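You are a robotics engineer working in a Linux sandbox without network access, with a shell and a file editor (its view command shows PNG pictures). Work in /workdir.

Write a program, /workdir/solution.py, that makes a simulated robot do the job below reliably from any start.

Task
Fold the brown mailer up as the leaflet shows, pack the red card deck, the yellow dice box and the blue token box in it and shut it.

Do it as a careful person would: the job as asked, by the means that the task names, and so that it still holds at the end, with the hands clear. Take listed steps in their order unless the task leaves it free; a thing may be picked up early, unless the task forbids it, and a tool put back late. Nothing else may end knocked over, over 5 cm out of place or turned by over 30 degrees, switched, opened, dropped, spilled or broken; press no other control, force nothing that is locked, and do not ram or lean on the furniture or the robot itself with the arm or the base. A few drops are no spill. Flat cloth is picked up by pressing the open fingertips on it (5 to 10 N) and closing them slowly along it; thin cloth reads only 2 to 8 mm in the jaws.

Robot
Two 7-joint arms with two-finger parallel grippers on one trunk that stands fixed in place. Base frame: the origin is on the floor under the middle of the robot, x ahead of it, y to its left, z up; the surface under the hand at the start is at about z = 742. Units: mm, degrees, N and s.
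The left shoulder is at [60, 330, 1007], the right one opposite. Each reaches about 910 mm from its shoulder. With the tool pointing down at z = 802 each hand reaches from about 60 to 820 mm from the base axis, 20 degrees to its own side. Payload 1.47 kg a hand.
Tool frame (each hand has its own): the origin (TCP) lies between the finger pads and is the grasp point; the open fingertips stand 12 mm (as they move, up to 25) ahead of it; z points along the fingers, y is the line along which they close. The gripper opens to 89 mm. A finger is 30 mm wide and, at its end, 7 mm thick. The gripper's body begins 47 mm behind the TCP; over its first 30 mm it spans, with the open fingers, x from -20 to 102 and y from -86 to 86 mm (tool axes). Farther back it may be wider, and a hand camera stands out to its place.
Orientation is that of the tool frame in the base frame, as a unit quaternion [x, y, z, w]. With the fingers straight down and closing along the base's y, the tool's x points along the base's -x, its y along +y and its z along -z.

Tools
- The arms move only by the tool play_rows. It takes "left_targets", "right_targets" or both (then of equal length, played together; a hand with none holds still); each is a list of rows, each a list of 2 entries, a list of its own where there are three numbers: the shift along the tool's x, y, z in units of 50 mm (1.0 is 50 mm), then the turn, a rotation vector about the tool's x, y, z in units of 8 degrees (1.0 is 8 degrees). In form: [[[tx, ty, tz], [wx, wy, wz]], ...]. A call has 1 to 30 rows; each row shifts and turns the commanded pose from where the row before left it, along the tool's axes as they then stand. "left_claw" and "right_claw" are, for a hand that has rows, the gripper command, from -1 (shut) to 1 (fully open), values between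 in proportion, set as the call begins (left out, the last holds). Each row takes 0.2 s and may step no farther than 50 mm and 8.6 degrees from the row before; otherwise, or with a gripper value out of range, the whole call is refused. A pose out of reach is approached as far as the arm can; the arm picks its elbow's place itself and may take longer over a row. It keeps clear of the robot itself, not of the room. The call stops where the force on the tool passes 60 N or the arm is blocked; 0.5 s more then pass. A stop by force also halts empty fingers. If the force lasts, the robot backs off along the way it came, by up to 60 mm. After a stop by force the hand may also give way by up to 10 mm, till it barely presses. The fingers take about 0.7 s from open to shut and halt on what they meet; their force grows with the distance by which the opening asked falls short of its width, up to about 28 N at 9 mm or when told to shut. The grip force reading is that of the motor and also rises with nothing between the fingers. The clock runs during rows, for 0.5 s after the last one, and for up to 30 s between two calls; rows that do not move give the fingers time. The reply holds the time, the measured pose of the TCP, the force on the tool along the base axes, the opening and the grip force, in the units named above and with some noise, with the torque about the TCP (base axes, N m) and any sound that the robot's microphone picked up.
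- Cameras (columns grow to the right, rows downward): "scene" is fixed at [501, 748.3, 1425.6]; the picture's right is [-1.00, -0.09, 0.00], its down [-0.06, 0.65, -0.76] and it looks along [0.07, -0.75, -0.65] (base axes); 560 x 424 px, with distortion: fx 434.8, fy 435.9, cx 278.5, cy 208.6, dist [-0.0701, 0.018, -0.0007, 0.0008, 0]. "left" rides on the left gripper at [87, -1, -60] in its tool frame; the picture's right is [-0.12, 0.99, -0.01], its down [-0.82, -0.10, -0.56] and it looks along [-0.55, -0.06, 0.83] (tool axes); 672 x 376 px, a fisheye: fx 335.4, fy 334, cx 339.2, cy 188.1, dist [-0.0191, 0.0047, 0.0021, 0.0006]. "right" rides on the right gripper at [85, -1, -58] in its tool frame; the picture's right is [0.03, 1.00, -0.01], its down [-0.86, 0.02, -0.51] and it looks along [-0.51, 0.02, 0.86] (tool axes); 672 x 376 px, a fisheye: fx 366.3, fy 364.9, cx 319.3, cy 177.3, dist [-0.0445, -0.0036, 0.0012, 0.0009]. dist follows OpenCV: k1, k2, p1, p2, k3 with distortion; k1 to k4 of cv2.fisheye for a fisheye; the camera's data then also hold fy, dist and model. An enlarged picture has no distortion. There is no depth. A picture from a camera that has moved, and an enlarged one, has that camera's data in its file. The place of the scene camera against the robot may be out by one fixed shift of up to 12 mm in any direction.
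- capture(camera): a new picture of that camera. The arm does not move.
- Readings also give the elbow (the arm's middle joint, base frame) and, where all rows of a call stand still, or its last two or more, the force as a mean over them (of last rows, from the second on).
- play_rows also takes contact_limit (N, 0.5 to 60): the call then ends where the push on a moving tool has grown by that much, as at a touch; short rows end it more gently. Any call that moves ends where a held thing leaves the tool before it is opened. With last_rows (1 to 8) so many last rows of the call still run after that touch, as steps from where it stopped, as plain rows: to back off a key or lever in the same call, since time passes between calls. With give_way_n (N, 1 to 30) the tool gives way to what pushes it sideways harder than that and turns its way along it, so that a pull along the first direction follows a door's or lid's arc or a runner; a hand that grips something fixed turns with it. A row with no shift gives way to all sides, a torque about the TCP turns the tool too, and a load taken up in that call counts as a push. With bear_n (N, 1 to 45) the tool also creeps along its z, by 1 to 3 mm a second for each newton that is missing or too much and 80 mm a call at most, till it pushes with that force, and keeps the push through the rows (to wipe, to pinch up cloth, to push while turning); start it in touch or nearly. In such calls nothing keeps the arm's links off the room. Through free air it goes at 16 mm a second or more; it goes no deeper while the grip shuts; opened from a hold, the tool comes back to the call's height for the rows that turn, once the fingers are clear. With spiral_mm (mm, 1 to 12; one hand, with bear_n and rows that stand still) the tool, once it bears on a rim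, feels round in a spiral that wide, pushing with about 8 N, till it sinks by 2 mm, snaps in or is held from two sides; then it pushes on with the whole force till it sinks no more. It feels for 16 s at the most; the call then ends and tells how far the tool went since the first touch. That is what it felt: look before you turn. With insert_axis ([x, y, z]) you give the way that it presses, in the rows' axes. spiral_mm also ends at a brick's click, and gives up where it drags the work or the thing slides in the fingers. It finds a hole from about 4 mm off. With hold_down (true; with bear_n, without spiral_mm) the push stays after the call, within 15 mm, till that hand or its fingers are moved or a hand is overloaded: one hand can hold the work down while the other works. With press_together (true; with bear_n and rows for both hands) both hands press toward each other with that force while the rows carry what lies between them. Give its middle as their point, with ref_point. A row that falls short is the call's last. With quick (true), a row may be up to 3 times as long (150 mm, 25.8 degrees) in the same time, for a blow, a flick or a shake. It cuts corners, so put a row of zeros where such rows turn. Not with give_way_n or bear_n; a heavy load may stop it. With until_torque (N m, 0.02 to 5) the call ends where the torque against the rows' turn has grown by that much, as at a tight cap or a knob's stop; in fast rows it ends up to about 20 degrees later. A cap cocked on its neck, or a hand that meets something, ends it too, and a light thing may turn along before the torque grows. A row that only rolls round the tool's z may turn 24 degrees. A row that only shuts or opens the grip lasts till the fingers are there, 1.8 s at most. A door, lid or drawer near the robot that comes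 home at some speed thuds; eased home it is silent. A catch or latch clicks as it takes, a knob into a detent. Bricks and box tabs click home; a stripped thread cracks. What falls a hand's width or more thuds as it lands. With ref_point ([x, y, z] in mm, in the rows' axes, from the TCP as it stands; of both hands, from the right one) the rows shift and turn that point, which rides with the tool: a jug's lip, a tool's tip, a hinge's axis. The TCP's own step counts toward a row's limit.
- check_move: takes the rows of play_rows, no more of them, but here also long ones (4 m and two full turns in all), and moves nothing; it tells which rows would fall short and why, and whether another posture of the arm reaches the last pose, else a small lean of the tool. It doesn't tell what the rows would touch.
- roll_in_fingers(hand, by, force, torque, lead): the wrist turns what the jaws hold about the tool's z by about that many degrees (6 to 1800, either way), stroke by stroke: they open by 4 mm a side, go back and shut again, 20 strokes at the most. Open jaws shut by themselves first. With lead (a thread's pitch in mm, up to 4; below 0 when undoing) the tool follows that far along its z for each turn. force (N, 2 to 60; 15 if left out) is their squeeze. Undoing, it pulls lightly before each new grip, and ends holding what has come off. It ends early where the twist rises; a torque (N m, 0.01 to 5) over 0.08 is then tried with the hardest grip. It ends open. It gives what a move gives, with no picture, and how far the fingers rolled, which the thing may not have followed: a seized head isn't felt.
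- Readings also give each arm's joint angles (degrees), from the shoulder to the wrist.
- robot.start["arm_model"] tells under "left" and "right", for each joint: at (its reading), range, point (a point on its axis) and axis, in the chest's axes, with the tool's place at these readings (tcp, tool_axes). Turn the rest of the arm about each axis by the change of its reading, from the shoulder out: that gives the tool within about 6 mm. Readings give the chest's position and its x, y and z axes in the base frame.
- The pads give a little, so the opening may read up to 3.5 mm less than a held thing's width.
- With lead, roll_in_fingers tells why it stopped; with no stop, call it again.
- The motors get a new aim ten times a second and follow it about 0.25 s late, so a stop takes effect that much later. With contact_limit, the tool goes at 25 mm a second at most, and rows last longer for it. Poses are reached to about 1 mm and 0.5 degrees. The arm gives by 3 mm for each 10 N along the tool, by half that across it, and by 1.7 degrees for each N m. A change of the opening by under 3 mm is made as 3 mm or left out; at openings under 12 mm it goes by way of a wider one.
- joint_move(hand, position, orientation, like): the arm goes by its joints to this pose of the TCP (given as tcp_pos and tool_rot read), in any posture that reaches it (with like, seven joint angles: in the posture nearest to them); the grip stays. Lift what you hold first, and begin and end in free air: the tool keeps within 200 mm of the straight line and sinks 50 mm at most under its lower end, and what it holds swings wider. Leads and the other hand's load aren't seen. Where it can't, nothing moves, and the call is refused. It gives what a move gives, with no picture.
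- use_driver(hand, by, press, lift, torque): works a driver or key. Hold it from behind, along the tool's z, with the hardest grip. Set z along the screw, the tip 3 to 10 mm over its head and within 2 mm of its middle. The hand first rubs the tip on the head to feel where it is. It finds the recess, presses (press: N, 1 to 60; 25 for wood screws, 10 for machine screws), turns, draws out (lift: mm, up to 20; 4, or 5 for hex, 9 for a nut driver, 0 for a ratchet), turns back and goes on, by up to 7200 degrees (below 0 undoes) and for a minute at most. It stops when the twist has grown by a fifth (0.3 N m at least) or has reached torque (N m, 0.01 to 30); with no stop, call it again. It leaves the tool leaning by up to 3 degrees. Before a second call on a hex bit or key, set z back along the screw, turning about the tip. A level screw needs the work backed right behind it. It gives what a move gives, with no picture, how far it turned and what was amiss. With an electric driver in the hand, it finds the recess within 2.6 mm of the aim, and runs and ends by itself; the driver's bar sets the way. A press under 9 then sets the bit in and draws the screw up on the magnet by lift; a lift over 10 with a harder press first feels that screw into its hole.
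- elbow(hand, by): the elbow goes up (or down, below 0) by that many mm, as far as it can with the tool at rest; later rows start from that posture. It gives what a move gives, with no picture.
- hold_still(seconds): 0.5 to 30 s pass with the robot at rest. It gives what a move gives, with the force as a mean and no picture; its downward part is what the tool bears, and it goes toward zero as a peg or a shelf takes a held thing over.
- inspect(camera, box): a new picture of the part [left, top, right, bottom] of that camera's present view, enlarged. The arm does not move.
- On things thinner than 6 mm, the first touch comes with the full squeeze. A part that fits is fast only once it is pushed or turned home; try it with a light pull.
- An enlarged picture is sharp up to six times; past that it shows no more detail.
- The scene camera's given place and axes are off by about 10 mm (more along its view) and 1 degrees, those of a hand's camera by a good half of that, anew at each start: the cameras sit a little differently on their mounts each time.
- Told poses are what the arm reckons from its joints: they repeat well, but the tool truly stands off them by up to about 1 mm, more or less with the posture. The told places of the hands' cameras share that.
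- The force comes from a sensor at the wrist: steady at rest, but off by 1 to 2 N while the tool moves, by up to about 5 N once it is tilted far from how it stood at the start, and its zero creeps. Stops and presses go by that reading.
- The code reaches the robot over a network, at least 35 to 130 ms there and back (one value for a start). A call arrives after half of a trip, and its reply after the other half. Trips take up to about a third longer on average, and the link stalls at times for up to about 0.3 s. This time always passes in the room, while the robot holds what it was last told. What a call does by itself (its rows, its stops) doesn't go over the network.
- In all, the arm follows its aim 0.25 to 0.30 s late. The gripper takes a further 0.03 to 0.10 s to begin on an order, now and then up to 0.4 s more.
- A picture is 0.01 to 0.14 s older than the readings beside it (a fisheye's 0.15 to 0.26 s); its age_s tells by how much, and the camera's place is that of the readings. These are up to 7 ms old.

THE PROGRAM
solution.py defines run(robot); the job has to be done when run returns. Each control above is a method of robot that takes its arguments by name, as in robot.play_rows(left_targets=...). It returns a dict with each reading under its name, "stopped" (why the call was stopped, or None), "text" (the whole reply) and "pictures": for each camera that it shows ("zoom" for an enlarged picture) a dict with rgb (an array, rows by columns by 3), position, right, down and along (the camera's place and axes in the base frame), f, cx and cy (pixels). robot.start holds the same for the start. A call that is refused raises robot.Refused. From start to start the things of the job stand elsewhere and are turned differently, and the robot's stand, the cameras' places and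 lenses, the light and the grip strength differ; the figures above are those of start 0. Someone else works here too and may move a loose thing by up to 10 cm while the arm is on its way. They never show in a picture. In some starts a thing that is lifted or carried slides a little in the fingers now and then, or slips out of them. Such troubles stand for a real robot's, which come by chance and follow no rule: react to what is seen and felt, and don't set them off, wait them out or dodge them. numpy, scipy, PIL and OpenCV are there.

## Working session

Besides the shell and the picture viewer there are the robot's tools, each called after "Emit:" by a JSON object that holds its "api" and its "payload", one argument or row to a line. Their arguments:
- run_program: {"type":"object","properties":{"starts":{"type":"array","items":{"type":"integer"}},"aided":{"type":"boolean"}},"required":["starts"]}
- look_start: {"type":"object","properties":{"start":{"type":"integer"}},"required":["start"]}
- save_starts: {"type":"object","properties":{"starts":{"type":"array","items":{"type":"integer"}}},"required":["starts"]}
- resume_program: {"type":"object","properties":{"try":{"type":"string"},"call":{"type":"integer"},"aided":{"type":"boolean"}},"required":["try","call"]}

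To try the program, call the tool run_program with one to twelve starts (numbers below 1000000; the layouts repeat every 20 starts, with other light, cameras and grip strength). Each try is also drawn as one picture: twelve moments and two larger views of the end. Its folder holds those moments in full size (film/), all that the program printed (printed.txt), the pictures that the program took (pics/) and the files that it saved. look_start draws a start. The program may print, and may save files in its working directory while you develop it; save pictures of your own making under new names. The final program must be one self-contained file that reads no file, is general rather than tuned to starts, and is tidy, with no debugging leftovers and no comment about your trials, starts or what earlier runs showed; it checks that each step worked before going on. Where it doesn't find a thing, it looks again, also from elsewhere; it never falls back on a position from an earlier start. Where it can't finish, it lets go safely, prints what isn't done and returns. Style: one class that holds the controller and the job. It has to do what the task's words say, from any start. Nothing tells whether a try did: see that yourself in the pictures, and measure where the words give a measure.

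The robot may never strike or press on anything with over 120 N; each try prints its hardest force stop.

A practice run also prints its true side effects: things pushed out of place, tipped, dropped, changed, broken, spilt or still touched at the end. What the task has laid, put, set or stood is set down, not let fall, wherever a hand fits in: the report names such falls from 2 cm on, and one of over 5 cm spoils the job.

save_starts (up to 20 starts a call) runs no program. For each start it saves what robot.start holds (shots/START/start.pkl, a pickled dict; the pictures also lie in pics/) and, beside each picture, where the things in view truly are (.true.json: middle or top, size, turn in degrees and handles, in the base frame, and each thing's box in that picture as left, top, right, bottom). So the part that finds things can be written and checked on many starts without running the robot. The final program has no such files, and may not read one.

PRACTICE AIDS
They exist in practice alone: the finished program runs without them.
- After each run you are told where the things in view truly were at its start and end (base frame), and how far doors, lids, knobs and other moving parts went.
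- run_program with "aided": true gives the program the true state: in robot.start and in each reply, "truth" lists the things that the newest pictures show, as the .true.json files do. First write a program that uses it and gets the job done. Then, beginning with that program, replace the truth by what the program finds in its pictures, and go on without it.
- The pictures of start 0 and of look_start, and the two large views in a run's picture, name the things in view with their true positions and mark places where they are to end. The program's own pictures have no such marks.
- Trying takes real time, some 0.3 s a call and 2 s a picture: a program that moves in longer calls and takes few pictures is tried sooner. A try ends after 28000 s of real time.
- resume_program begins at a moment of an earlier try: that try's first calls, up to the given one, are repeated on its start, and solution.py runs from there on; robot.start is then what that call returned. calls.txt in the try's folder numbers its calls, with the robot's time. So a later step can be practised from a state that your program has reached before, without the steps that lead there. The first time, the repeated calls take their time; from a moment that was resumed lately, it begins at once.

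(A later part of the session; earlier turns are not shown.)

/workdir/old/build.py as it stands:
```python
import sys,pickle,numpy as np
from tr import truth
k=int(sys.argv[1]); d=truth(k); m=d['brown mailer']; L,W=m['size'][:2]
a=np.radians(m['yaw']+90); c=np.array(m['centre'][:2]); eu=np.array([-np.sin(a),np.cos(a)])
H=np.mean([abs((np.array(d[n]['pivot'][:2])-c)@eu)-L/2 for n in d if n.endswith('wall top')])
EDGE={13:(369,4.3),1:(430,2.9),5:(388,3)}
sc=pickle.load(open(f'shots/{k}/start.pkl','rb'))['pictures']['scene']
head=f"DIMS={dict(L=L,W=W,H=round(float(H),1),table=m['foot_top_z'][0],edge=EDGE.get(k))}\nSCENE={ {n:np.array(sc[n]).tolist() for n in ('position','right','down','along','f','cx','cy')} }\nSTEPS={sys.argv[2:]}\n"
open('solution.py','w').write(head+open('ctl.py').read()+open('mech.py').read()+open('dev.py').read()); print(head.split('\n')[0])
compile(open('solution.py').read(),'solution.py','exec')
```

```bash
cd /workdir && ls && wc -l head.py ctl.py see.py job.py tail.py dev.py && cat head.py ctl.py
```

```text
build.py
ctl.py
dev.py
e.py
e60.py
e61.py
e62.py
e63.py
e64.py
e65.py
e66.py
e67.py
e68.py
e69.py
ed.py
edges.pkl
head.py
job.py
kin.py
ld.py
lg
m.png
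mock.py
mont.py
old
ov.py
pics
runs
see.py
shots
sm.py
snap.py
solution.py
start0
t1.py
t4.py
t60.py
t61.py
t62.py
t63.py
t64.py
t9.py
tail.py
tr.py
v
v63.png
x1.py
xb.py
  153 head.py
  204 ctl.py
  289 see.py
  839 job.py
   55 tail.py
   54 dev.py
 1594 total
"""Folds the brown mailer as its leaflet shows, packs the three boxes in it and shuts it.

The mailer's frame has its origin on the table under the middle of the base panel, X toward the lid, Y to
the left. A hinged model of the blank, fitted to its outline in the pictures, tells where that frame is and
how far each crease stands folded.
"""
import re

import cv2
import numpy as np
from scipy.spatial.transform import Rotation as Rot

LEFT, RIGHT = 1, -1
NAME = {LEFT: 'left', RIGHT: 'right'}
END = {-1: 'front', 1: 'back'}
SIDE = ('outer wall', 'wall top', 'inner wall')
X, Y, Z = np.eye(3)
TIP = np.array([0.0, 0.0, 25.0])  # the shut fingertips in the tool frame
POSTURE = [-91, 50, 116, 133, -44, 76, 2]  # joints of either arm, elbow out, from which postures are sought
SHOULDER = np.array([60.0, 330.0, 1007.0])  # the left one
ELBOW_ROOM = 540.0  # how far to the right of robot and work the elbow may go
ELBOW_FOLD = 172.0  # the elbow's angle at which the wrist comes too near the shoulder
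STRIDE = 56.0  # the opening with which the fingers straddle lid and tuck flap
PLACE = {'x': 15, 'y': 15, 'turn': 8}  # what a look leaves free, and how far it may be out
MAILER = 'brown mailer'
# The things to pack, from the bottom of the stack up, with their rough sizes.
ITEMS = {'red card deck': (91, 58, 16), 'yellow dice box': (84, 36, 16), 'blue token box': (73, 50, 16)}
# Colours as (least hue, most hue, least strength, most strength) of the log colour ratios against grey.
COLOURS = {MAILER: (32, 74, 0.14, 0.6), 'red card deck': (-15, 27, 0.4, 3),
           'blue token box': (-155, -105, 0.3, 3), 'yellow dice box': (68, 95, 0.6, 3)}


def V(*a):
    return np.array(a, float)


def sin(deg):
    return np.sin(np.radians(deg))


def cos(deg):
    return np.cos(np.radians(deg))


def tan(deg):
    return np.tan(np.radians(deg))


def unit(v):
    return np.asarray(v, float) / np.maximum(np.linalg.norm(v, axis=-1, keepdims=True), 1e-9)


def turn(axis, deg):
    return cv2.Rodrigues(unit(axis) * np.radians(deg))[0]


def aim(z, x):
    """Tool axes with the fingers along z and the camera as near to x as that allows."""
    z = unit(z)
    x = unit(x - z * (x @ z))
    return np.column_stack([x, np.cross(z, x), z])


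def lean(side, camera, out=0.0, near=0.0):
    """Fingers down, then the wrist leant out to the hand's side and toward the robot."""
    return turn(Y, -near) @ turn(X, -side * out) @ aim(-Z, camera)


def span(a, b, step):
    """Even steps from a to b, both included."""
    return np.linspace(a, b, int(np.ceil(np.linalg.norm(np.subtract(b, a)) / step)) + 1)


def setback(opening):
    """How far the fingertips stand behind their shut place at this opening."""
    return 55.0 - np.sqrt(55.0 ** 2 - (opening / 2 - 9.0) ** 2)


def stand_off(normal, R):
    """How far the middle of the shut fingertips stays from the mid-plane of a card that they touch."""
    x, y, z = np.abs(normal @ R)
    return 1.5 + 9.5 * x + 5.5 * (np.hypot(x, z) - z) + 7 * y


def oblong(x0, x1, y0, y1):
    return V((x0, y0, 0), (x1, y0, 0), (x1, y1, 0), (x0, y1, 0))


def table_grid(height, pixel):
    """Points of a level plane in the base frame, as far as the work can lie."""
    return np.stack(np.meshgrid(np.arange(150, 1150, pixel), np.arange(-750, 750, pixel), [height], indexing='ij'), -1)[:, :, 0]


def gripper_balls(opening):
    """Balls (x, y, z, radius) that fill the gripper and its camera, in the tool frame."""
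    g, tip = opening / 2, TIP[2] - setback(opening)
    rods = [((0, -25, -67, 20), (0, 25, -67, 20)), ((0, -15, -110, 36), (0, 15, -110, 36)),
            ((0, 0, -135, 42), (0, 0, -265, 42)), ((93, 0, -70, 21), (35, 0, -118, 9))]
    for s in (1, -1):
        rods += [((x, s * (g + 3.5), tip - 3.5, 3.5), (x, s * (g + 6), tip - 38, 5)) for x in (-11, -4, 4, 11)]
        for x in (-7, 7):
            root, knuckle = (x, s * (g + 10), tip - 42, 8), (x, s * (g + 34), tip - 61, 9)
            rods += [(root, knuckle), (knuckle, (x, s * 42, -85, 12)), (root, (x, s * 20, -75, 8))]
    return np.vstack([span(a, b, 1.2 * a[3]) for a, b in rods])


def blank(L, W, H):
    """The panels of the flat blank: name -> (parent, point on the crease, way out from it, outline)."""
    panels = {}

    def add(name, parent, point, out, outline):
        """The outline is given as (distance out from the crease, place along it); half of it if mirrored."""
        if min(along for _, along in outline) > 0 and not name.endswith(('ear', 'wing')):
            outline = outline + [(d, -along) for d, along in reversed(outline)]
        across = np.abs(np.cross(Z, out))
        panels[name] = parent, point, out, np.array([point + d * out + along * across for d, along in outline])

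    wall, lid, ear, wing = L / 2 - 3.3, L / 2 - 11.5, 0.455 * W, H - 9.7
    add('base', None, V(W / 2, 0, 1.5), -X, [(0, L / 2), (W, L / 2)])  # it rocks up when the lid outweighs it
    add('front wall', 'base', V(-W / 2, 0, 1.5), -X, [(0, wall), (H - 0.8, wall)])
    add('back wall', 'base', V(W / 2, 0, 1.5), X, [(0, wall), (H, wall)])
    add('lid', 'back wall', V(W / 2 + H, 0, 1.5), X, [(0, lid), (W - 4.5, lid)])
    add('tuck flap', 'lid', V(1.5 * W + H - 4.5, 0, 1.5), X,
        [(0, lid - 4.8)] + [(H - 28 + 22 * sin(a), lid - 26.8 + 22 * cos(a)) for a in (0, 30, 60, 90)])
    for s, side in NAME.items():
        add(f'{side} outer wall', 'base', V(0, s * L / 2, 1.5), s * Y, [(0, W / 2 + 1.3), (H, W / 2 + 1.3)])
        add(f'{side} wall top', f'{side} outer wall', V(0, s * (L / 2 + H), 1.5), s * Y, [(0, W / 2 - 4), (6.7, W / 2 - 4)])
        add(f'{side} inner wall', f'{side} wall top', V(0, s * (L / 2 + H + 6.7), 1.5), s * Y,
            [(0, W / 2 - 4), (H - 2.7, W / 2 - 6.5)])
        add(f'{side} lid wing', 'lid', V(W / 2 + H, s * lid, 1.5), s * Y,
            [(f * wing, 3 + 0.42 * W * f ** 2.15) for f in (0, 0.3, 0.55, 0.8, 1)] + [(wing, 0.8 * W - 10), (0, W - 10.7)])
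        for e, end in END.items():
            add(f'{side} {end} ear', f'{end} wall', V(e * W / 2, s * wall, 1.5), s * Y,
                [(0, e * 1.5), (ear, e * 1.5), (ear, e * (H - 19)), (ear / 2, e * (H - 3.7)), (0, e * (H - 3))])
    return panels


def folded(state):
    """The corners and the inner normal of each panel, with the creases as the state has them."""
    moves, out = {None: (np.eye(3), np.zeros(3))}, {}
    for name, (parent, point, way, outline) in blank(state['L'], state['W'], state['H']).items():
        R, t = moves[parent]
        Q = R @ turn((way[1], -way[0], 0), state.get(name, 0.0))
        moves[name] = Q, R @ point + t - Q @ point
        out[name] = outline @ Q.T + moves[name][1], Q[:, 2]
    return out


def sample(image, uv):
    uv = np.asarray(uv, np.float32)
    return cv2.remap(image, uv.reshape(-1, uv.shape[-2], 2), None, cv2.INTER_LINEAR).reshape(uv.shape[:-1] + image.shape[2:])


class Job:
    """The controller of both arms, the sight of the work, and the steps of the job."""

    def __init__(self, robot):
        self.robot = robot
        self.now = robot.start
        self.arms = robot.start['arm_model']
        self.state = {'x': 0.0, 'y': 0.0, 'turn': 0.0, 'table': 742.0, 'L': 200.0, 'W': 116.0, 'H': 70.0}
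        self.grey, self.aimed, self.packed = {}, {}, []
        self.locked = ['base']  # the panels that cannot move any more
        self.edge, self.home = None, self.origin
        self.holder = None  # the hand that holds the front wall
        self.carrying = False
        self.heard = ''
        self.sync(LEFT, RIGHT)

    L = property(lambda self: self.state['L'])
    W = property(lambda self: self.state['W'])
    H = property(lambda self: self.state['H'])
    table = property(lambda self: self.state['table'])
    walled = property(lambda self: all(f'{side} inner wall' in self.locked for side in NAME.values()))
    origin = property(lambda self: V(self.state['x'], self.state['y'], self.table))
    axes = property(lambda self: turn(Z, self.state['turn']))

    # ---- controller: poses are (place of the shut fingertips, tool axes) in the mailer's frame

    def call(self, control, **arguments):
        self.now = getattr(self.robot, control)(**arguments)
        self.heard += ' '.join(re.findall('heard: .*', self.now['text']))

    def read(self, hand, what):
        return np.array(self.now[f'{NAME[hand]}_{what}'], float)

    def sync(self, *hands):
        for hand in hands:
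            self.aimed[hand] = self.read(hand, 'tcp_pos'), Rot.from_quat(self.read(hand, 'tool_rot')).as_matrix()

    def local(self, p, R):
        return self.axes.T @ (p - self.origin), self.axes.T @ R

    def world(self, p, R):
        """The TCP and the tool's axes in the base frame."""
        return self.origin + self.axes @ (p - R @ TIP), self.axes @ R

    def pose(self, hand):
        p, R = self.aimed[hand]
        return self.local(p + R @ TIP, R)

    def tip(self, hand):
        R = Rot.from_quat(self.read(hand, 'tool_rot')).as_matrix()
        return self.local(self.read(hand, 'tcp_pos') + R @ TIP, R)[0]

    def force(self, hand):
        mean = f'{NAME[hand]}_mean force' in self.now
        return self.axes.T @ self.read(hand, 'mean force' if mean else 'contact_force')

    def go(self, paths, claws=None, step=40.0, still=0, **options):
        """Play the hands through their waypoints together. True if they got to the end."""
        paths = {h: [p] if isinstance(p, tuple) else list(p) for h, p in paths.items()}
        last = {h: self.pose(h) for h in paths}
        dense = {h: [] for h in paths}
        for i in range(max(map(len, paths.values()))):
            goal = {h: path[min(i, len(path) - 1)] for h, path in paths.items()}
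            spin = {h: Rot.from_matrix(last[h][1].T @ goal[h][1]).as_rotvec() for h in paths}
            n = int(np.ceil(max(max(np.linalg.norm(goal[h][0] - last[h][0]) / step,
                                    np.degrees(np.linalg.norm(spin[h])) / 8.3, 0.1) for h in paths)))
            for h in paths:
                for f in np.arange(1, n + 1) / n:
                    R = last[h][1] @ Rot.from_rotvec(spin[h] * f).as_matrix()
                    dense[h].append(self.world(last[h][0] + (goal[h][0] - last[h][0]) * f, R))
            last = goal
        dense = {h: poses + poses[-1:] * still for h, poses in dense.items()}
        first = 0
        while first < max(map(len, dense.values())):
            call = dict(options)
            for h, poses in dense.items():
                rows = []
                for q, Q in poses[first:first + 30]:
                    p, R = self.aimed[h]
                    rows.append([(R.T @ (q - p) / 50).tolist(),
                                 (Rot.from_matrix(R.T @ Q).as_rotvec(degrees=True) / 8).tolist()])
                    self.aimed[h] = q, Q
                call[f'{NAME[h]}_targets'] = rows
                if claws and h in claws:
                    call[f'{NAME[h]}_claw'] = float(np.clip(claws[h] / 44.5 - 1, -1, 1))
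            self.call('play_rows', **call)
            if self.now['stopped'] or 'out of reach' in self.now['text']:
                self.sync(*paths)
                parted = re.search(r'row (\d+) \((\w+).*left the tool', self.now['stopped'] or '')
                if not parted or self.carrying or parted[2] == NAME.get(self.holder):
                    return False
                first += int(parted[1]) - 1  # the fingers only came off card that they had touched
                return self.go({h: [self.local(p + R @ TIP, R) for p, R in poses[first:]]
                                for h, poses in dense.items()}, **options)
            first += 30
        return True

    def move(self, paths, claws=None, **options):
        """A move through free air, which has to get there."""
        if not self.go(paths, claws, still=1, **options):
            raise RuntimeError(f"a move fell short ({self.now['stopped'] or 'out of reach'})")
        self.sync(*paths)

    def shifted(self, hand, by):
        p, R = self.pose(hand)
        return p + by, R

    def grip(self, hand, opening):
        self.go({hand: self.pose(hand)}, {hand: opening})

    def wait(self, seconds):
        end = self.now['time'] + seconds
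        while self.now['time'] < end - 0.2:
            self.call('hold_still', seconds=max(0.5, end - self.now['time']))

    def bear(self, hand, newtons, way=-Z):
        """Press and stay so while the other hand works."""
        down = self.pose(hand)[1].T @ unit(way)
        self.go({hand: self.pose(hand)}, still=5, bear_n=newtons, hold_down=True, insert_axis=down.tolist())
        self.sync(hand)

    def skeleton(self, hand, joints):
        """The TCP, the tool's axes and each joint's point and axis at these joint angles (base frame)."""
        arm = self.arms[NAME[hand]]
        R, t, points, axes = np.eye(3), V(*self.now['chest position']), [], []
        for point, axis, angle in zip(arm['point'], arm['axis'], joints - V(*arm['at'])):
            points.append(R @ point + t)
            axes.append(R @ unit(axis))
            R = R @ turn(axis, angle)
            t = points[-1] - R @ point
        return R @ arm['tcp'] + t, R @ np.transpose(arm['tool_axes']), np.array(points), np.array(axes)

    def follow(self, hand, joints, pose, swivel=None):
        """The joints with which the arm gets to a pose, moving least or swinging its elbow out by an angle.

        Also how much room it keeps on the way: to its joints' ends, to a stretched or locked posture, to the side.
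        """
        tcp, R = self.world(*pose)
        first, start = self.skeleton(hand, joints)[:2]
        spin, room = Rot.from_matrix(R @ start.T).as_rotvec(), []
        low, high = np.transpose(self.arms[NAME[hand]]['range'])
        n = 15 if swivel is not None else int(max(np.linalg.norm(tcp - first) / 40, np.linalg.norm(spin) / 0.15)) + 1
        for f in np.minimum(np.arange(1, 1.6 * n + 1) / n, 1):
            p, Q, points, axes = self.skeleton(hand, joints)
            miss = np.r_[(first + f * (tcp - first) - p) / 300, cv2.Rodrigues(cv2.Rodrigues(f * spin)[0] @ start @ Q.T)[0][:, 0]]
            J = np.vstack([np.cross(axes, p - points).T / 300, axes.T])
            room.append(min(*(joints - low), *(high - joints), ELBOW_FOLD - joints[3], 150 * np.linalg.svd(J, compute_uv=False)[-1],
                            (points[3:5, 1].min() - min(self.home[1], 0) + ELBOW_ROOM) / 2))
            if swivel is not None:
                reach = unit(points[4] - points[1])
                out = hand * unit(np.cross(Z, reach))
                swing = cos(swivel) * out - sin(swivel) * hand * np.cross(reach, out)
                miss = np.r_[miss, -f * ((points[3] - points[1]) @ swing) / 400]
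                J = np.vstack([J, np.cross(axes, points[3] - points) @ swing * (np.arange(7) < 3) / 400])
            joints = joints + np.degrees(J.T @ np.linalg.solve(J @ J.T + 2e-3 * np.eye(len(J)), miss))
        return joints, (min(room) if swivel is None else room[-1]) - 1000 * np.abs(miss[:6]).max()

    def plan(self, hand, path, swivel=30):
        """The posture for a path's first pose from which the arm follows the rest best: (its merit, its joints)."""
        found = []
        for change in (0, 12, -12, 24, -24, 36, -40, -60):
            like, least = joints, _ = self.follow(hand, V(*POSTURE), path[0], swivel + change)
            for pose in path[1:]:
                joints, room = self.follow(hand, joints, pose)
                least = min(least, room)
            found.append((min(least, 15) - abs(change) / 10, like.tolist()))
            if least > 15:
                break
        return max(found)

    def travel(self, hand, pose, then=(), swivel=30, tries=3):
        """Go by the joints through free air, into a posture that suits the poses to come."""
        like = self.plan(hand, [pose, *then], swivel)[1]
        if np.abs(like - self.read(hand, 'joint angles')).max() > 2:
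            tcp, R = self.world(*pose)
            try:
                self.call('joint_move', hand=NAME[hand], position=tcp.tolist(), like=like,
                          orientation=Rot.from_matrix(R).as_quat().tolist())
            except self.robot.Refused:  # aim higher and farther out, where the arm is less cramped
                if tries == 1:
                    raise
                p = pose[0] + 20 * unit(self.from_shoulder(hand, pose[0])) + 30 * Z
                self.travel(hand, (p, pose[1]), [pose, *then], swivel - 10, tries - 1)
            self.sync(hand)

    def approach(self, hand, path, opening, then=(), swivel=30):
        """Travel to a path's first pose and move along the rest of it."""
        self.travel(hand, path[0], [*path[1:], *then], swivel)
        self.move({hand: path[1:]}, {hand: opening})

    def rest(self, *hands):
        for hand in sorted(hands, key=lambda h: -h * self.origin[1]):
            p, R = self.rest_pose(hand)
            if np.linalg.norm(self.tip(hand) - p) > 25 or np.abs(self.pose(hand)[1] - R).max() > 0.1:
                self.travel(hand, (p, R))

    def rest_pose(self, hand):
        """Where the hand waits, with its camera overlooking the work."""
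        p = V(np.clip(self.origin[0] - 90, 410, 520), np.clip(self.origin[1] + hand * 210, -350, 350), self.table + 320)
        return self.local(p, aim(-Z, -X - hand * 0.25 * Y))

    def from_shoulder(self, hand, p):
        return (p - self.axes.T @ (SHOULDER * V(1, hand, 1) - self.origin)) * V(1, 1, 0)
```

```bash
cd /workdir && cat see.py tail.py dev.py build.py
```

```text
    # ---- seeing

    def balls(self, hand):
        """Balls (x, y, z, radius) that hold the arm and its gripper, in the base frame."""
        points = self.skeleton(hand, self.read(hand, 'joint angles'))[2]
        R = Rot.from_quat(self.read(hand, 'tool_rot')).as_matrix()
        grip = gripper_balls(self.read(hand, 'opening')) + V(0, 0, 0, 3)
        grip[:, :3] = grip[:, :3] @ R.T + self.read(hand, 'tcp_pos')
        arm = [span((*points[i], r), (*points[j], r), 40) for i, j, r in ((1, 3, 85), (3, 4, 100), (4, 6, 80))]
        return np.vstack([grip] + arm)

    def project(self, view, points, state=None):
        """Pixels of points of the base frame, with the camera's mounting error taken out."""
        state = state or self.state
        fix = V(*[state.get((view['camera'], i), 0.0) for i in range(6)])
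        d = ((points - view['position']) @ view['axes'] - fix[:3]) @ cv2.Rodrigues(np.radians(fix[3:]))[0]
        xy = d[..., :2] / np.maximum(d[..., 2:], 1e-3)
        r, k = np.linalg.norm(xy, axis=-1, keepdims=True) + 1e-9, view.get('dist')
        if view.get('model') == 'fisheye':
            t = np.arctan(r)
            xy = xy * t * np.polyval([k[3], k[2], k[1], k[0], 1], np.minimum(t, 1.25) ** 2) / r
        elif k is not None:
            xy = xy * np.polyval([k[4], k[1], k[0], 1], np.minimum(r * r, 1.5))
        return np.clip(xy * (view['f'], view.get('fy', view['f'])) + (view['cx'], view['cy']), -5e3, 5e3)

    def view(self, camera, pictures):
        """A picture with the things' colours and the robot's own parts marked in it."""
        kind = 'zoom' if 'zoom' in pictures else camera
        view = dict(pictures[kind], camera=camera)
        view['axes'] = np.column_stack([view['right'], view['down'], view['along']])
        rgb = view['smooth'] = cv2.GaussianBlur(view['rgb'].astype(np.float32), (0, 0), 0.8) + 12
        ratios = -np.diff(np.log(rgb))
        if kind not in self.grey:
            plain = ratios[(rgb.max(2) > 60) & (np.abs(ratios).sum(2) < 0.6)]
            self.grey[kind] = np.median(plain[plain.sum(1) < np.percentile(plain.sum(1), 20) + 0.25], 0)
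        a, b = np.moveaxis(ratios - self.grey[kind], 2, 0)
        hue, strength = np.degrees(np.arctan2(b, a)), np.hypot(a, b)
        for thing, (low, high, weak, strong) in COLOURS.items():
            mask = ((hue > low) & (hue < high) & (strength > weak) & (strength < strong)).astype(np.uint8)
            if thing in ITEMS:  # fill in their labels
                joined = cv2.morphologyEx(mask, cv2.MORPH_CLOSE, np.ones((5, 5)))
                for contour in cv2.findContours(joined, cv2.RETR_EXTERNAL, cv2.CHAIN_APPROX_SIMPLE)[0]:
                    cv2.fillConvexPoly(mask, cv2.convexHull(contour), 1)
            view[thing] = mask.astype(np.float32)
        free = cv2.erode((rgb.max(2) > 18).astype(np.uint8), np.ones((5, 5)), borderValue=0)
        for hand in NAME:
            balls = self.balls(hand)
            d = (balls[:, :3] - view['position']) @ view['axes']
            ahead = (d[:, 2] > 0.3 * np.linalg.norm(d, axis=1)) & (d[:, 2] > balls[:, 3])
            for uv, radius, depth in zip(self.project(view, balls[ahead, :3]), balls[ahead, 3], d[ahead]):
                depth = np.sqrt(depth[2] * np.linalg.norm(depth))
                cv2.circle(free, (int(uv[0]), int(uv[1])), int(view['f'] * radius / depth) + 2, 0, -1)
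        view['free'] = free.astype(np.float32)
        return view

    def corners(self, state, thing=MAILER):
        """The corners of a thing's panels in the base frame: [face, corner, xyz]. A box is one thick panel."""
        if thing in ITEMS:
            x, y, a, floor, *size = (state[thing, n] for n in ('x', 'y', 'turn', 'floor', 'L', 'W', 'H'))
            cube = oblong(-0.5, 0.5, -0.5, 0.5) + V([Z], [0 * Z])
            return cube * size @ turn(Z, a).T + V(x, y, state['table'] + floor)
        panels = folded(state).values()
        faces = np.array([np.vstack([c + side * 1.5 * n for c, n in panels]) for side in (1, -1)])
        return faces @ turn(Z, state['turn']).T + V(state['x'], state['y'], state['table'])

    def rims(self, thing=MAILER):
        """Weights that turn the corners into points round each panel; each point's panel; which are no corners."""
        weights, owners, on_edge, first = [], [], [], 0
        outlines = self.corners(self.state, thing)[:1] if thing in ITEMS else [c for c, _ in folded(self.state).values()]
        eye = np.eye(sum(map(len, outlines)))
        for k, outline in enumerate(outlines):
            for i in range(len(outline)):
                j = (i + 1) % len(outline)
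                n = int(np.linalg.norm(outline[j] - outline[i]) / 7) + 1
                weights += [eye[first + i] * (1 - f) + eye[first + j] * f for f in np.arange(n) / n]
                owners += [k] * n
                on_edge += [False] + [True] * (n - 1)
            first += len(outline)
        return np.array(weights), np.array(owners), np.array(on_edge), thing

    def outline(self, view, state, rims):
        """The model drawn into a view: its mask, and the points on its silhouette with their face and normal."""
        weights, owners, on_edge, thing = rims
        uv = self.project(view, weights @ self.corners(state, thing), state)
        mask, normals = np.zeros(view['free'].shape, np.uint8), np.zeros_like(uv[0])
        for k in range(owners[-1] + 1):
            loops = uv[:, owners == k]
            for loop in loops:
                cv2.fillPoly(mask, [np.round(loop * 8).astype(np.int32)], 1, shift=3)
            loop = loops.mean(0)
            way = np.sign(cv2.contourArea(loop.astype(np.float32), oriented=True))
            normals[owners == k] = unit(np.roll(loop, -1, 0) - np.roll(loop, 1, 0))[:, ::-1] * (way, -way)
        face = ((uv[1] - uv[0]) * normals).sum(1) > 0
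        uv = np.where(face[:, None], uv[1], uv[0])
        mask = mask.astype(np.float32)
        keep = on_edge & (sample(mask, uv + V(2.5, 5)[:, None, None] * normals).max(0) < 0.3)
        keep &= sample(view['free'], uv + V(-3, 3)[:, None, None] * normals).min(0) > 0.9
        return mask, np.flatnonzero(keep), face[keep].astype(int), uv[keep], normals[keep]

    @staticmethod
    def borders(view, inside, uv, normals, reach):
        """How far along each normal the picture passes from inside to outside; nan where it does not."""
        steps = np.arange(-reach - 3, reach + 4)
        line = uv[:, None] + steps[:, None] * normals[:, None]
        inside, rgb = sample(inside, line), sample(view['smooth'], line)
        thing, ground = (unit((rgb * part[..., None]).sum(1)) for part in (inside, 1 - inside))
        tint = unit(thing - ground * (thing * ground).sum(1, keepdims=True))  # blind to shadows on the ground
        contrast = (rgb * tint[:, None]).sum(2)
        drop = contrast[:, 2:-4] - contrast[:, 4:-2]
        fits = (inside[:, :-6] > 0.5) & (inside[:, 6:] < 0.5) & (drop > 3)
        fits[:, 1:-1] &= (drop[:, 1:-1] >= drop[:, :-2]) & (drop[:, 1:-1] > drop[:, 2:])
        best = (fits * drop / (1 + np.abs(steps[3:-3]) / 4))[:, 1:-1].argmax(1) + 1
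        a, b, c = (drop[np.arange(len(uv)), best + i] for i in (-1, 0, 1))
        return np.where(fits[np.arange(len(uv)), best], steps[best + 3] + 0.5 * (c - a) / np.maximum(2 * b - a - c, 1e-3), np.nan)

    def fit(self, views, free, reaches=(16, 12, 8, 5, 3, 3), thing=MAILER):
        """Fit the free values ({name: how far it may be out}) to a thing's outline. The share that matches."""
        state, rims, names = self.state, self.rims(thing), list(free)
        first, slack = V(*[state.get(n, 0.0) for n in names]), V(*free.values())
        values = first.copy()
        for reach in reaches:
            trials = [{**state, n: v + 0.1} for n, v in zip(names, values)]
            shapes = [rims[0] @ self.corners(trial, thing) for trial in trials]
            misses, slopes = [np.zeros(0)], [np.zeros((0, len(names)))]
            for view in views:
                _, points, faces, uv, normals = self.outline(view, state, rims)
                if len(points):
                    halo = view['camera'], 'halo'  # how far blur and shadow put every edge outward, in pixels
                    misses.append(self.borders(view, view[thing], uv, normals, reach) - state.get(halo, 0.0))
                    moved = [self.project(view, shape[faces, points], trial) for trial, shape in zip(trials, shapes)]
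                    slopes.append(((moved - uv) * normals).sum(2).T / 0.1 + [n == halo for n in names])
            miss, J = np.nan_to_num(np.concatenate(misses), nan=1e3), np.vstack(slopes)
            weight = 0.3 / (1 + (miss / (reach / 2)) ** 2) ** 2
            step = np.linalg.solve((J.T * weight) @ J + np.diag(slack ** -2), J.T @ (weight * miss) + (first - values) / slack ** 2)
            values += step
            state.update(zip(names, values))
        return (np.abs(miss - J @ step) < 2).sum() / max(len(miss), 25)

    def mismatch(self, views, state, rims):
        """How many pixels speak against the model in this state."""
        return sum((np.abs(self.outline(view, state, rims)[0] - view[MAILER]) * view['free']).sum() for view in views)

    def from_above(self, views, layer, height, pixel):
        """The views' layers laid onto a level plane and averaged; also the plane's points."""
        grid = table_grid(height, pixel)
        total, count = 0.0, 1e-3
        for view in views:
            uv = self.project(view, grid)
            free = sample(view['free'], uv)
            total, count = total + (free.T * sample(layer(view), uv).T).T, count + free
        return (total.T / count.T).T.astype(np.float32), grid

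    def find_blank(self, views):
        flat = [corners for corners, _ in folded(self.state).values() if corners[:, 2].max() < 20]
        score, *place = self.search(views, MAILER, flat, range(-90, 91, 3), 5.0)
        self.state.update(zip(PLACE, place))
        return score > 0.45

    def search(self, views, thing, shapes, turns, pixel):
        """Search the whole table for a flat shape in the thing's colour: how well it fits (to 1), x, y and turn."""
        plan, grid = self.from_above(views, lambda view: view[thing], self.table + 12 * (thing in ITEMS), pixel)
        half, found = int(max(np.linalg.norm(shape, axis=1).max() for shape in shapes) / pixel) + 8, []
        for a in turns:
            inner = np.zeros((2 * half + 1,) * 2, np.float32)
            for shape in shapes:
                cv2.fillPoly(inner, [np.round((shape @ turn(Z, a).T)[:, 1::-1] / pixel + half).astype(np.int32)], 1)
            ring = cv2.dilate(inner, np.ones((13, 13))) - inner
            score = cv2.filter2D(plan, -1, inner / inner.sum() - ring / ring.sum(), borderType=cv2.BORDER_CONSTANT)
            found.append((score.max(), *grid[np.unravel_index(score.argmax(), score.shape)][:2], float(a)))
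        return max(found)

    def find_item(self, views, name):
        """Search the table for one of the things to pack, and measure it. True if it is there."""
        size = V(*ITEMS[name])
        shape = oblong(-0.5, 0.5, -0.5, 0.5) * size
        score, *place = self.search(views, name, [shape], range(0, 180, 10), 3.0)
        if score < 0.5:
            return False
        self.state.update({(name, n): value for n, value in zip([*PLACE, 'floor', *'LWH'], [*place, 0.0, *size])})
        free = {(name, n): slack for n, slack in {**PLACE, 'L': 6, 'W': 4, 'H': 0.7}.items()}
        return self.fit(views, free, (10, 8, 5, 3, 3), name) > 0.4

    def find_edge(self, views):
        """The table's front edge, as its x at y = 0 and its turn."""
        evidence, count = 0.0, 1e-3
        for view in views:
            rgb, grid = self.from_above([view], lambda view: np.log(view['smooth']), self.table, 2.0)
            bare = self.from_above([view], lambda view: 1 - view[MAILER], self.table, 2.0)[0]
            bare = cv2.erode((bare > 0.95).astype(np.float32), np.ones((9, 15)))
            step = cv2.blur(np.roll(rgb, -2, 0) - np.roll(rgb, 2, 0), (15, 1))
            step = np.abs(step.mean(2)) + 4 * np.abs(np.diff(step)).sum(2)
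            evidence, count = evidence + bare * step / (step + 0.15), count + bare
        x, y = grid[..., 0], grid[..., 1]
        near, found = np.abs(y - self.origin[1]) < 400, []
        for a in np.arange(-25, 25, 0.4):
            line = np.round((x + np.tan(np.radians(a)) * y)[near] / 2).astype(int).clip(0)
            score = np.bincount(line, evidence[near]) / (np.bincount(line, count[near]) + 100)
            score[:130] = score[int((self.origin[0] + np.tan(np.radians(a)) * self.origin[1]) / 2):] = 0
            found.append((score.max(), 2.0 * score.argmax(), a))
        self.edge = max(found)[1:]

    def pictures(self, *hands):
        """Views from these hands' cameras and, enlarged round the mailer, from the scene camera."""
        self.wait(0.5)
        centre = self.project(self.scene, self.origin + self.axes @ V(50, 0, 70))
        half = 340 * self.scene['f'] / np.linalg.norm(self.origin - self.scene['position'])
        box = np.clip([centre - half, centre + half], 0, self.scene['free'].shape[::-1]).astype(int).ravel().tolist()
        return [self.capture(NAME[hand]) for hand in hands] + [self.view('scene', self.robot.inspect(camera='scene', box=box)['pictures'])]

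    def capture(self, camera):
        return self.view(camera, self.robot.capture(camera=camera)['pictures'])

    def climb(self, views, steps):
        """Change the named values ({name: step}) for as long as the model then covers the card better."""
        rims = self.rims()
        least = self.mismatch(views, self.state, rims)
        for moves in ((1, -1, 2, -2, -4, -6, -8), (0.4, -0.4), (0.15, -0.15)):
            before = np.inf
            while least < before:
                before = least
                for name, step in steps.items():
                    for move in moves[:4] if name in PLACE else moves:
                        trial = {**self.state, name: self.angle(name) + move * step}
                        cost = self.mismatch(views, trial, rims) if name in PLACE or trial[name] > -60 else np.inf
                        if cost < least - 30 - 30 * abs(move):
                            least, self.state = cost, trial

    def angle(self, crease):
        return self.state.get(crease, 0.0)

    def scan(self, views):
        """Try every place and turn near the expected one, and take that at which the model lies wholly on card."""
        weights, owners = self.rims()[:2]
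        rim = weights @ self.corners(self.state).mean(0) - self.origin
        points = (0.7 * rim + 0.3 * np.array([rim[owners == k].mean(0) for k in owners]))[::5]
        shifts = np.array([(x, y, 0) for x in range(-135, 136, 15) for y in range(-135, 136, 15)])
        against = [cv2.blur(view['free'] * (0.75 - view[MAILER]), (9, 9)) for view in views]
        found = []
        for a in range(-96, 97, 8):
            trials = points @ turn(Z, a).T + self.origin + shifts[:, None]
            cost = sum(sample(layer, self.project(view, trials)).sum(1) for view, layer in zip(views, against))
            found.append((cost.min(), *(self.place() + shifts[cost.argmin()] + a * Z)))
        self.state.update(zip(PLACE, min(found)[1:]))

    def locate(self, views, creases=(), other=None):
        """Fit the mailer's place and its creases' angles to the views. The share of its outline that matches.

        The named creases may be far from what is expected; `other` is how they stand if the last step failed.
        """
        def refine(guess, anywhere=False):
            self.state = dict(guess)
            if anywhere:
                self.scan(views)
                self.climb(views, {'x': 15, 'y': 15, 'turn': 6})
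            self.fit(views, PLACE, (16, 10))
            self.climb(views, {name: 16 for name in creases + ('back wall',) * anywhere if name in loose})
            share = self.fit(views, {**PLACE, **loose})
            return self.mismatch(views, self.state, rims), share, self.state

        loose = {name: 4 for name in folded(self.state) if name not in self.locked}
        rims, guesses = self.rims(), [self.state] + ([{**self.state, **other}] if other else [])
        found = [refine(min(guesses, key=lambda guess: self.mismatch(views, guess, rims)))]
        if found[0][1] < 0.8:
            if 5 < guesses[-1].get('back wall', 0) < 45:
                guesses += [{**guesses[-1], 'back wall': a, 'lid': 0, 'base': rock} for a, rock in ((24, 0), (24, 24), (9, 9))]
            found += [refine(guess, True) for guess in guesses]
        _, share, self.state = min(found, key=lambda fit: fit[0])
        self.rep_look(views, share)
        return share

    def look(self, *creases, other=None):
        """Find the mailer anew, if need be with the hands out of the way."""
        expected = self.state
        for _ in range(2):
            views = self.pictures(LEFT, RIGHT)
            if self.locate(views, creases, other) > 0.6:
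                return views
            self.state = expected
            self.rest(*[hand for hand in NAME if hand != self.holder])
        raise RuntimeError('the mailer is not to be seen')

    def moved(self):
        """Whether the mailer has left the place that the hands were sent to."""
        before = self.state
        if self.locate(self.pictures(LEFT, RIGHT)) < 0.5:
            self.state = before
            return True
        return any(abs(self.state[name] - before[name]) > slack for name, slack in PLACE.items())

    # ---- the whole job

    def steps(self):
        """The steps in the leaflet's order, each with what is still to do from it on."""
        yield 'finding the mailer', self.survey
        yield 'raising the front wall', lambda: self.long_wall('front wall', self.front_wall, 85)
        yield 'raising the back wall', lambda: self.long_wall('back wall', self.back_wall, 79)
        first, second = self.sides()
        for hand in (second, first):
            yield f'folding the {NAME[hand]} ears', lambda: self.ears(hand)
        for hand in (first, second):
            yield f'rolling the {NAME[hand]} side wall', lambda: self.side_wall(hand)
        yield 'setting the mailer down', self.set_down
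        for name in ITEMS:
            yield f'packing the {name}', lambda: self.pack(name)
        for hand in (RIGHT, LEFT):
            yield f'folding the {NAME[hand]} wing', lambda: self.wing(hand)
        yield 'shutting the lid', self.shut

    def back_off(self):
        """Let go of the mailer and lift the hands clear of it."""
        self.holder, self.carrying = None, False
        self.sync(LEFT, RIGHT)
        for hand in NAME:
            if self.tip(hand)[2] < 280:
                self.grip(hand, self.read(hand, 'opening') + 20)
                self.go({hand: self.shifted(hand, -70 * self.pose(hand)[1][:, 2])}, step=10, contact_limit=15)
                p, R = self.pose(hand)
                self.go({hand: (V(*p[:2], 280), R)}, {hand: 0}, step=20)

    def attempt(self, step):
        """Do a step; where it goes wrong, let go, look afresh and take it up again."""
        for tries_left in (3, 2, 1, 0):
            try:
                return step()
            except (RuntimeError, self.robot.Refused):
                self.rep_trouble()
                self.back_off()
                if not tries_left or self.edge is None:
                    raise
                self.rest(LEFT, RIGHT)
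                self.look()

    def run(self):
        for what, step in self.steps():
            try:
                self.attempt(step)
            except (RuntimeError, self.robot.Refused) as trouble:
                print(f'Not done: {what} and all that follows it, because {trouble}.')
                return
        print('Done: the mailer is folded, packed and shut.')


def run(robot):
    Job(robot).run()

import pickle,time
np.set_printoptions(precision=1,suppress=True,linewidth=200)
SH=lambda n:''.join(w[0] for w in n.split()).upper()
class Spy:
    def __init__(s,robot):
        s.robot=robot; s.Refused=robot.Refused; s.truth={}; s.fresh={}; s.n=0; s.start=robot.start; s.note(s.start); s.f=open('log.txt','w')
        if 'arm_model' not in s.start: s.start=dict(s.hold_still(seconds=0.5),arm_model=None)
    def log(s,*a): print(*a,file=s.f,flush=True)
    def note(s,r,add=False):
        t={t['name'].replace('brown mailer ',''):t for t in r.get('truth',[])}; s.fresh={**s.fresh,**t} if add else t; s.truth.update(t)
    def __getattr__(s,name):
        def f(**kw):
            r=getattr(s.robot,name)(**kw); s.n+=1; s.note(r,name in('capture','inspect'))
            if name in('play_rows','joint_move','hold_still'):
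                extra=[l[:100] for l in r['text'].split('\n') if not l.startswith(('left_','right_','time','chest','left joints','right joints','stops so'))]
                if extra: s.log('   #',s.n,extra)
            return r
        return f
class Dev(Job):
    def ang(s):
        F=s.robot.fresh; m=F.get('brown mailer')
        return ' '.join(f"{SH(n)}={t['now']:.0f}" for n,t in sorted(F.items()) if 'now' in t and abs(t['now'])>1.5 and (abs(t['now']-90)>1.5 or n in('lid','tuck flap')))+(f" M={s.axes.T@(V(*m['centre'])-s.origin)} {m['yaw']+90-s.state['turn']:.0f} t{m['tilt']}" if m else '')
    def rep(s,tag,*hands):
        s.robot.log(f"[{s.robot.n} {s.now['time']:.0f}s]",tag,*[f"{NAME[h][0]}:{s.tip(h)} f{s.force(h)} o{s.read(h,'opening'):.0f}" for h in hands],s.ang())
    def rep_look(s,views,share):
        F=s.robot.fresh; m=F.get('brown mailer')
        s.robot.log(f"[{s.robot.n} {s.now['time']:.0f}s] LOOK {share:.2f} {s.place()}",f"err{s.place()-V(*m['centre'][:2],m['yaw']+90)}" if m else '',*[f"{SH(n)}={s.angle(n):.0f}"+(f"({F[n]['now']:.0f})" if n in F and abs(F[n]['now']-s.angle(n))>2.5 else '') for n in list(blank(1,1,1))[1:] if min(abs(s.angle(n)),abs(s.angle(n)-90))>2.5 or n in F and abs(F[n]['now']-s.angle(n))>2.5])
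        pickle.dump(dict(s.saved(),now={k:v for k,v in s.now.items() if k!='pictures'},truth=F),open(f'look{s.robot.n:03d}.pkl','wb'))
    def rep_items(s,name=None,share=0):
        o=[]
        for n in [name] if name else [n for n in ITEMS if n not in s.packed]:
            e=V(*[s.state.get((n,i),0) for i in('x','y','turn','L','W')]); t=s.robot.fresh.get(n)
            if t: e-=V(*t['centre'][:2],t['yaw'],*t['size'][:2]); e[2]=(e[2]+90)%180-90
            o.append(f"{n[:3]}{' err' if t else ''}{e}")
        s.robot.log(f'[{s.robot.n}] items {share:.2f}',*o)
    def rep_trouble(s):
        import traceback; s.robot.log(traceback.format_exc(-3)[-400:]); s.rep('RETRY',LEFT,RIGHT); s.robot.log(s.read(1,'joint angles'),s.read(-1,'joint angles'))
    def saved(s):
        d={k:v for k,v in s.__dict__.items() if k not in('robot','now','aimed','scene')}
        d['scene']={k:v for k,v in s.scene.items() if np.size(v)<20}; return d
def run(robot):
    s=Dev(Spy(robot)); t0=time.process_time()
    if SAVED:
        s.__dict__.update(pickle.loads(SAVED)); s.scene['free']=np.zeros((424,560))
    for i,(what,step) in enumerate(s.steps()):
        if not FIRST<=i<=LAST: continue
        s.robot.log('==',i,what,'after call',s.robot.n)
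        if i: pickle.dump(s.saved(),open(f'step{i}.pkl','wb'))
        try: s.attempt(step)
        except (RuntimeError,robot.Refused) as e:
            print('TROUBLE',i,what,e); s.rep(f'TROUBLE {e}',LEFT,RIGHT); s.robot.log(s.read(1,'joint angles'),s.read(-1,'joint angles')); s.pictures(LEFT,RIGHT); break
        if i==0: s.robot.log('dims',V(s.L,s.W,s.H,s.table),V(*s.edge))
    print('cpu',round(time.process_time()-t0))
"""build.py [first last [run dir with stepN.pkl [lookNNN [state overrides]]]] | final"""
import sys,re,glob
def source(): return ''.join(open(f'/workdir/{f}.py').read() for f in('head','ctl','see','job','tail'))
if __name__=='__main__':
    a=sys.argv[1:]; s=source()
    if a==['final']: s=re.sub(r'(?m)^ *self\.rep(_\w+)?\(.*\n','',s)
    else:
        first,last=map(int,a[:2]) if a else (0,99)
        saved=None
        if first:
            import pickle
            d=pickle.load(open(f'runs/{a[2]}/'+(a[3] if len(a)>3 else f'step{first}')+'.pkl','rb')); d.pop('now',0); d.pop('truth',0)
            if len(a)>4: d['state'].update(eval(a[4]))
            saved=pickle.dumps(d)
        s+=f"FIRST,LAST,SAVED={first},{last},{saved!r}\n"+open('dev.py').read()
    compile(s,'solution.py','exec'); open('solution.py','w').write(s); print('built',len(s.split('\n')))
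```

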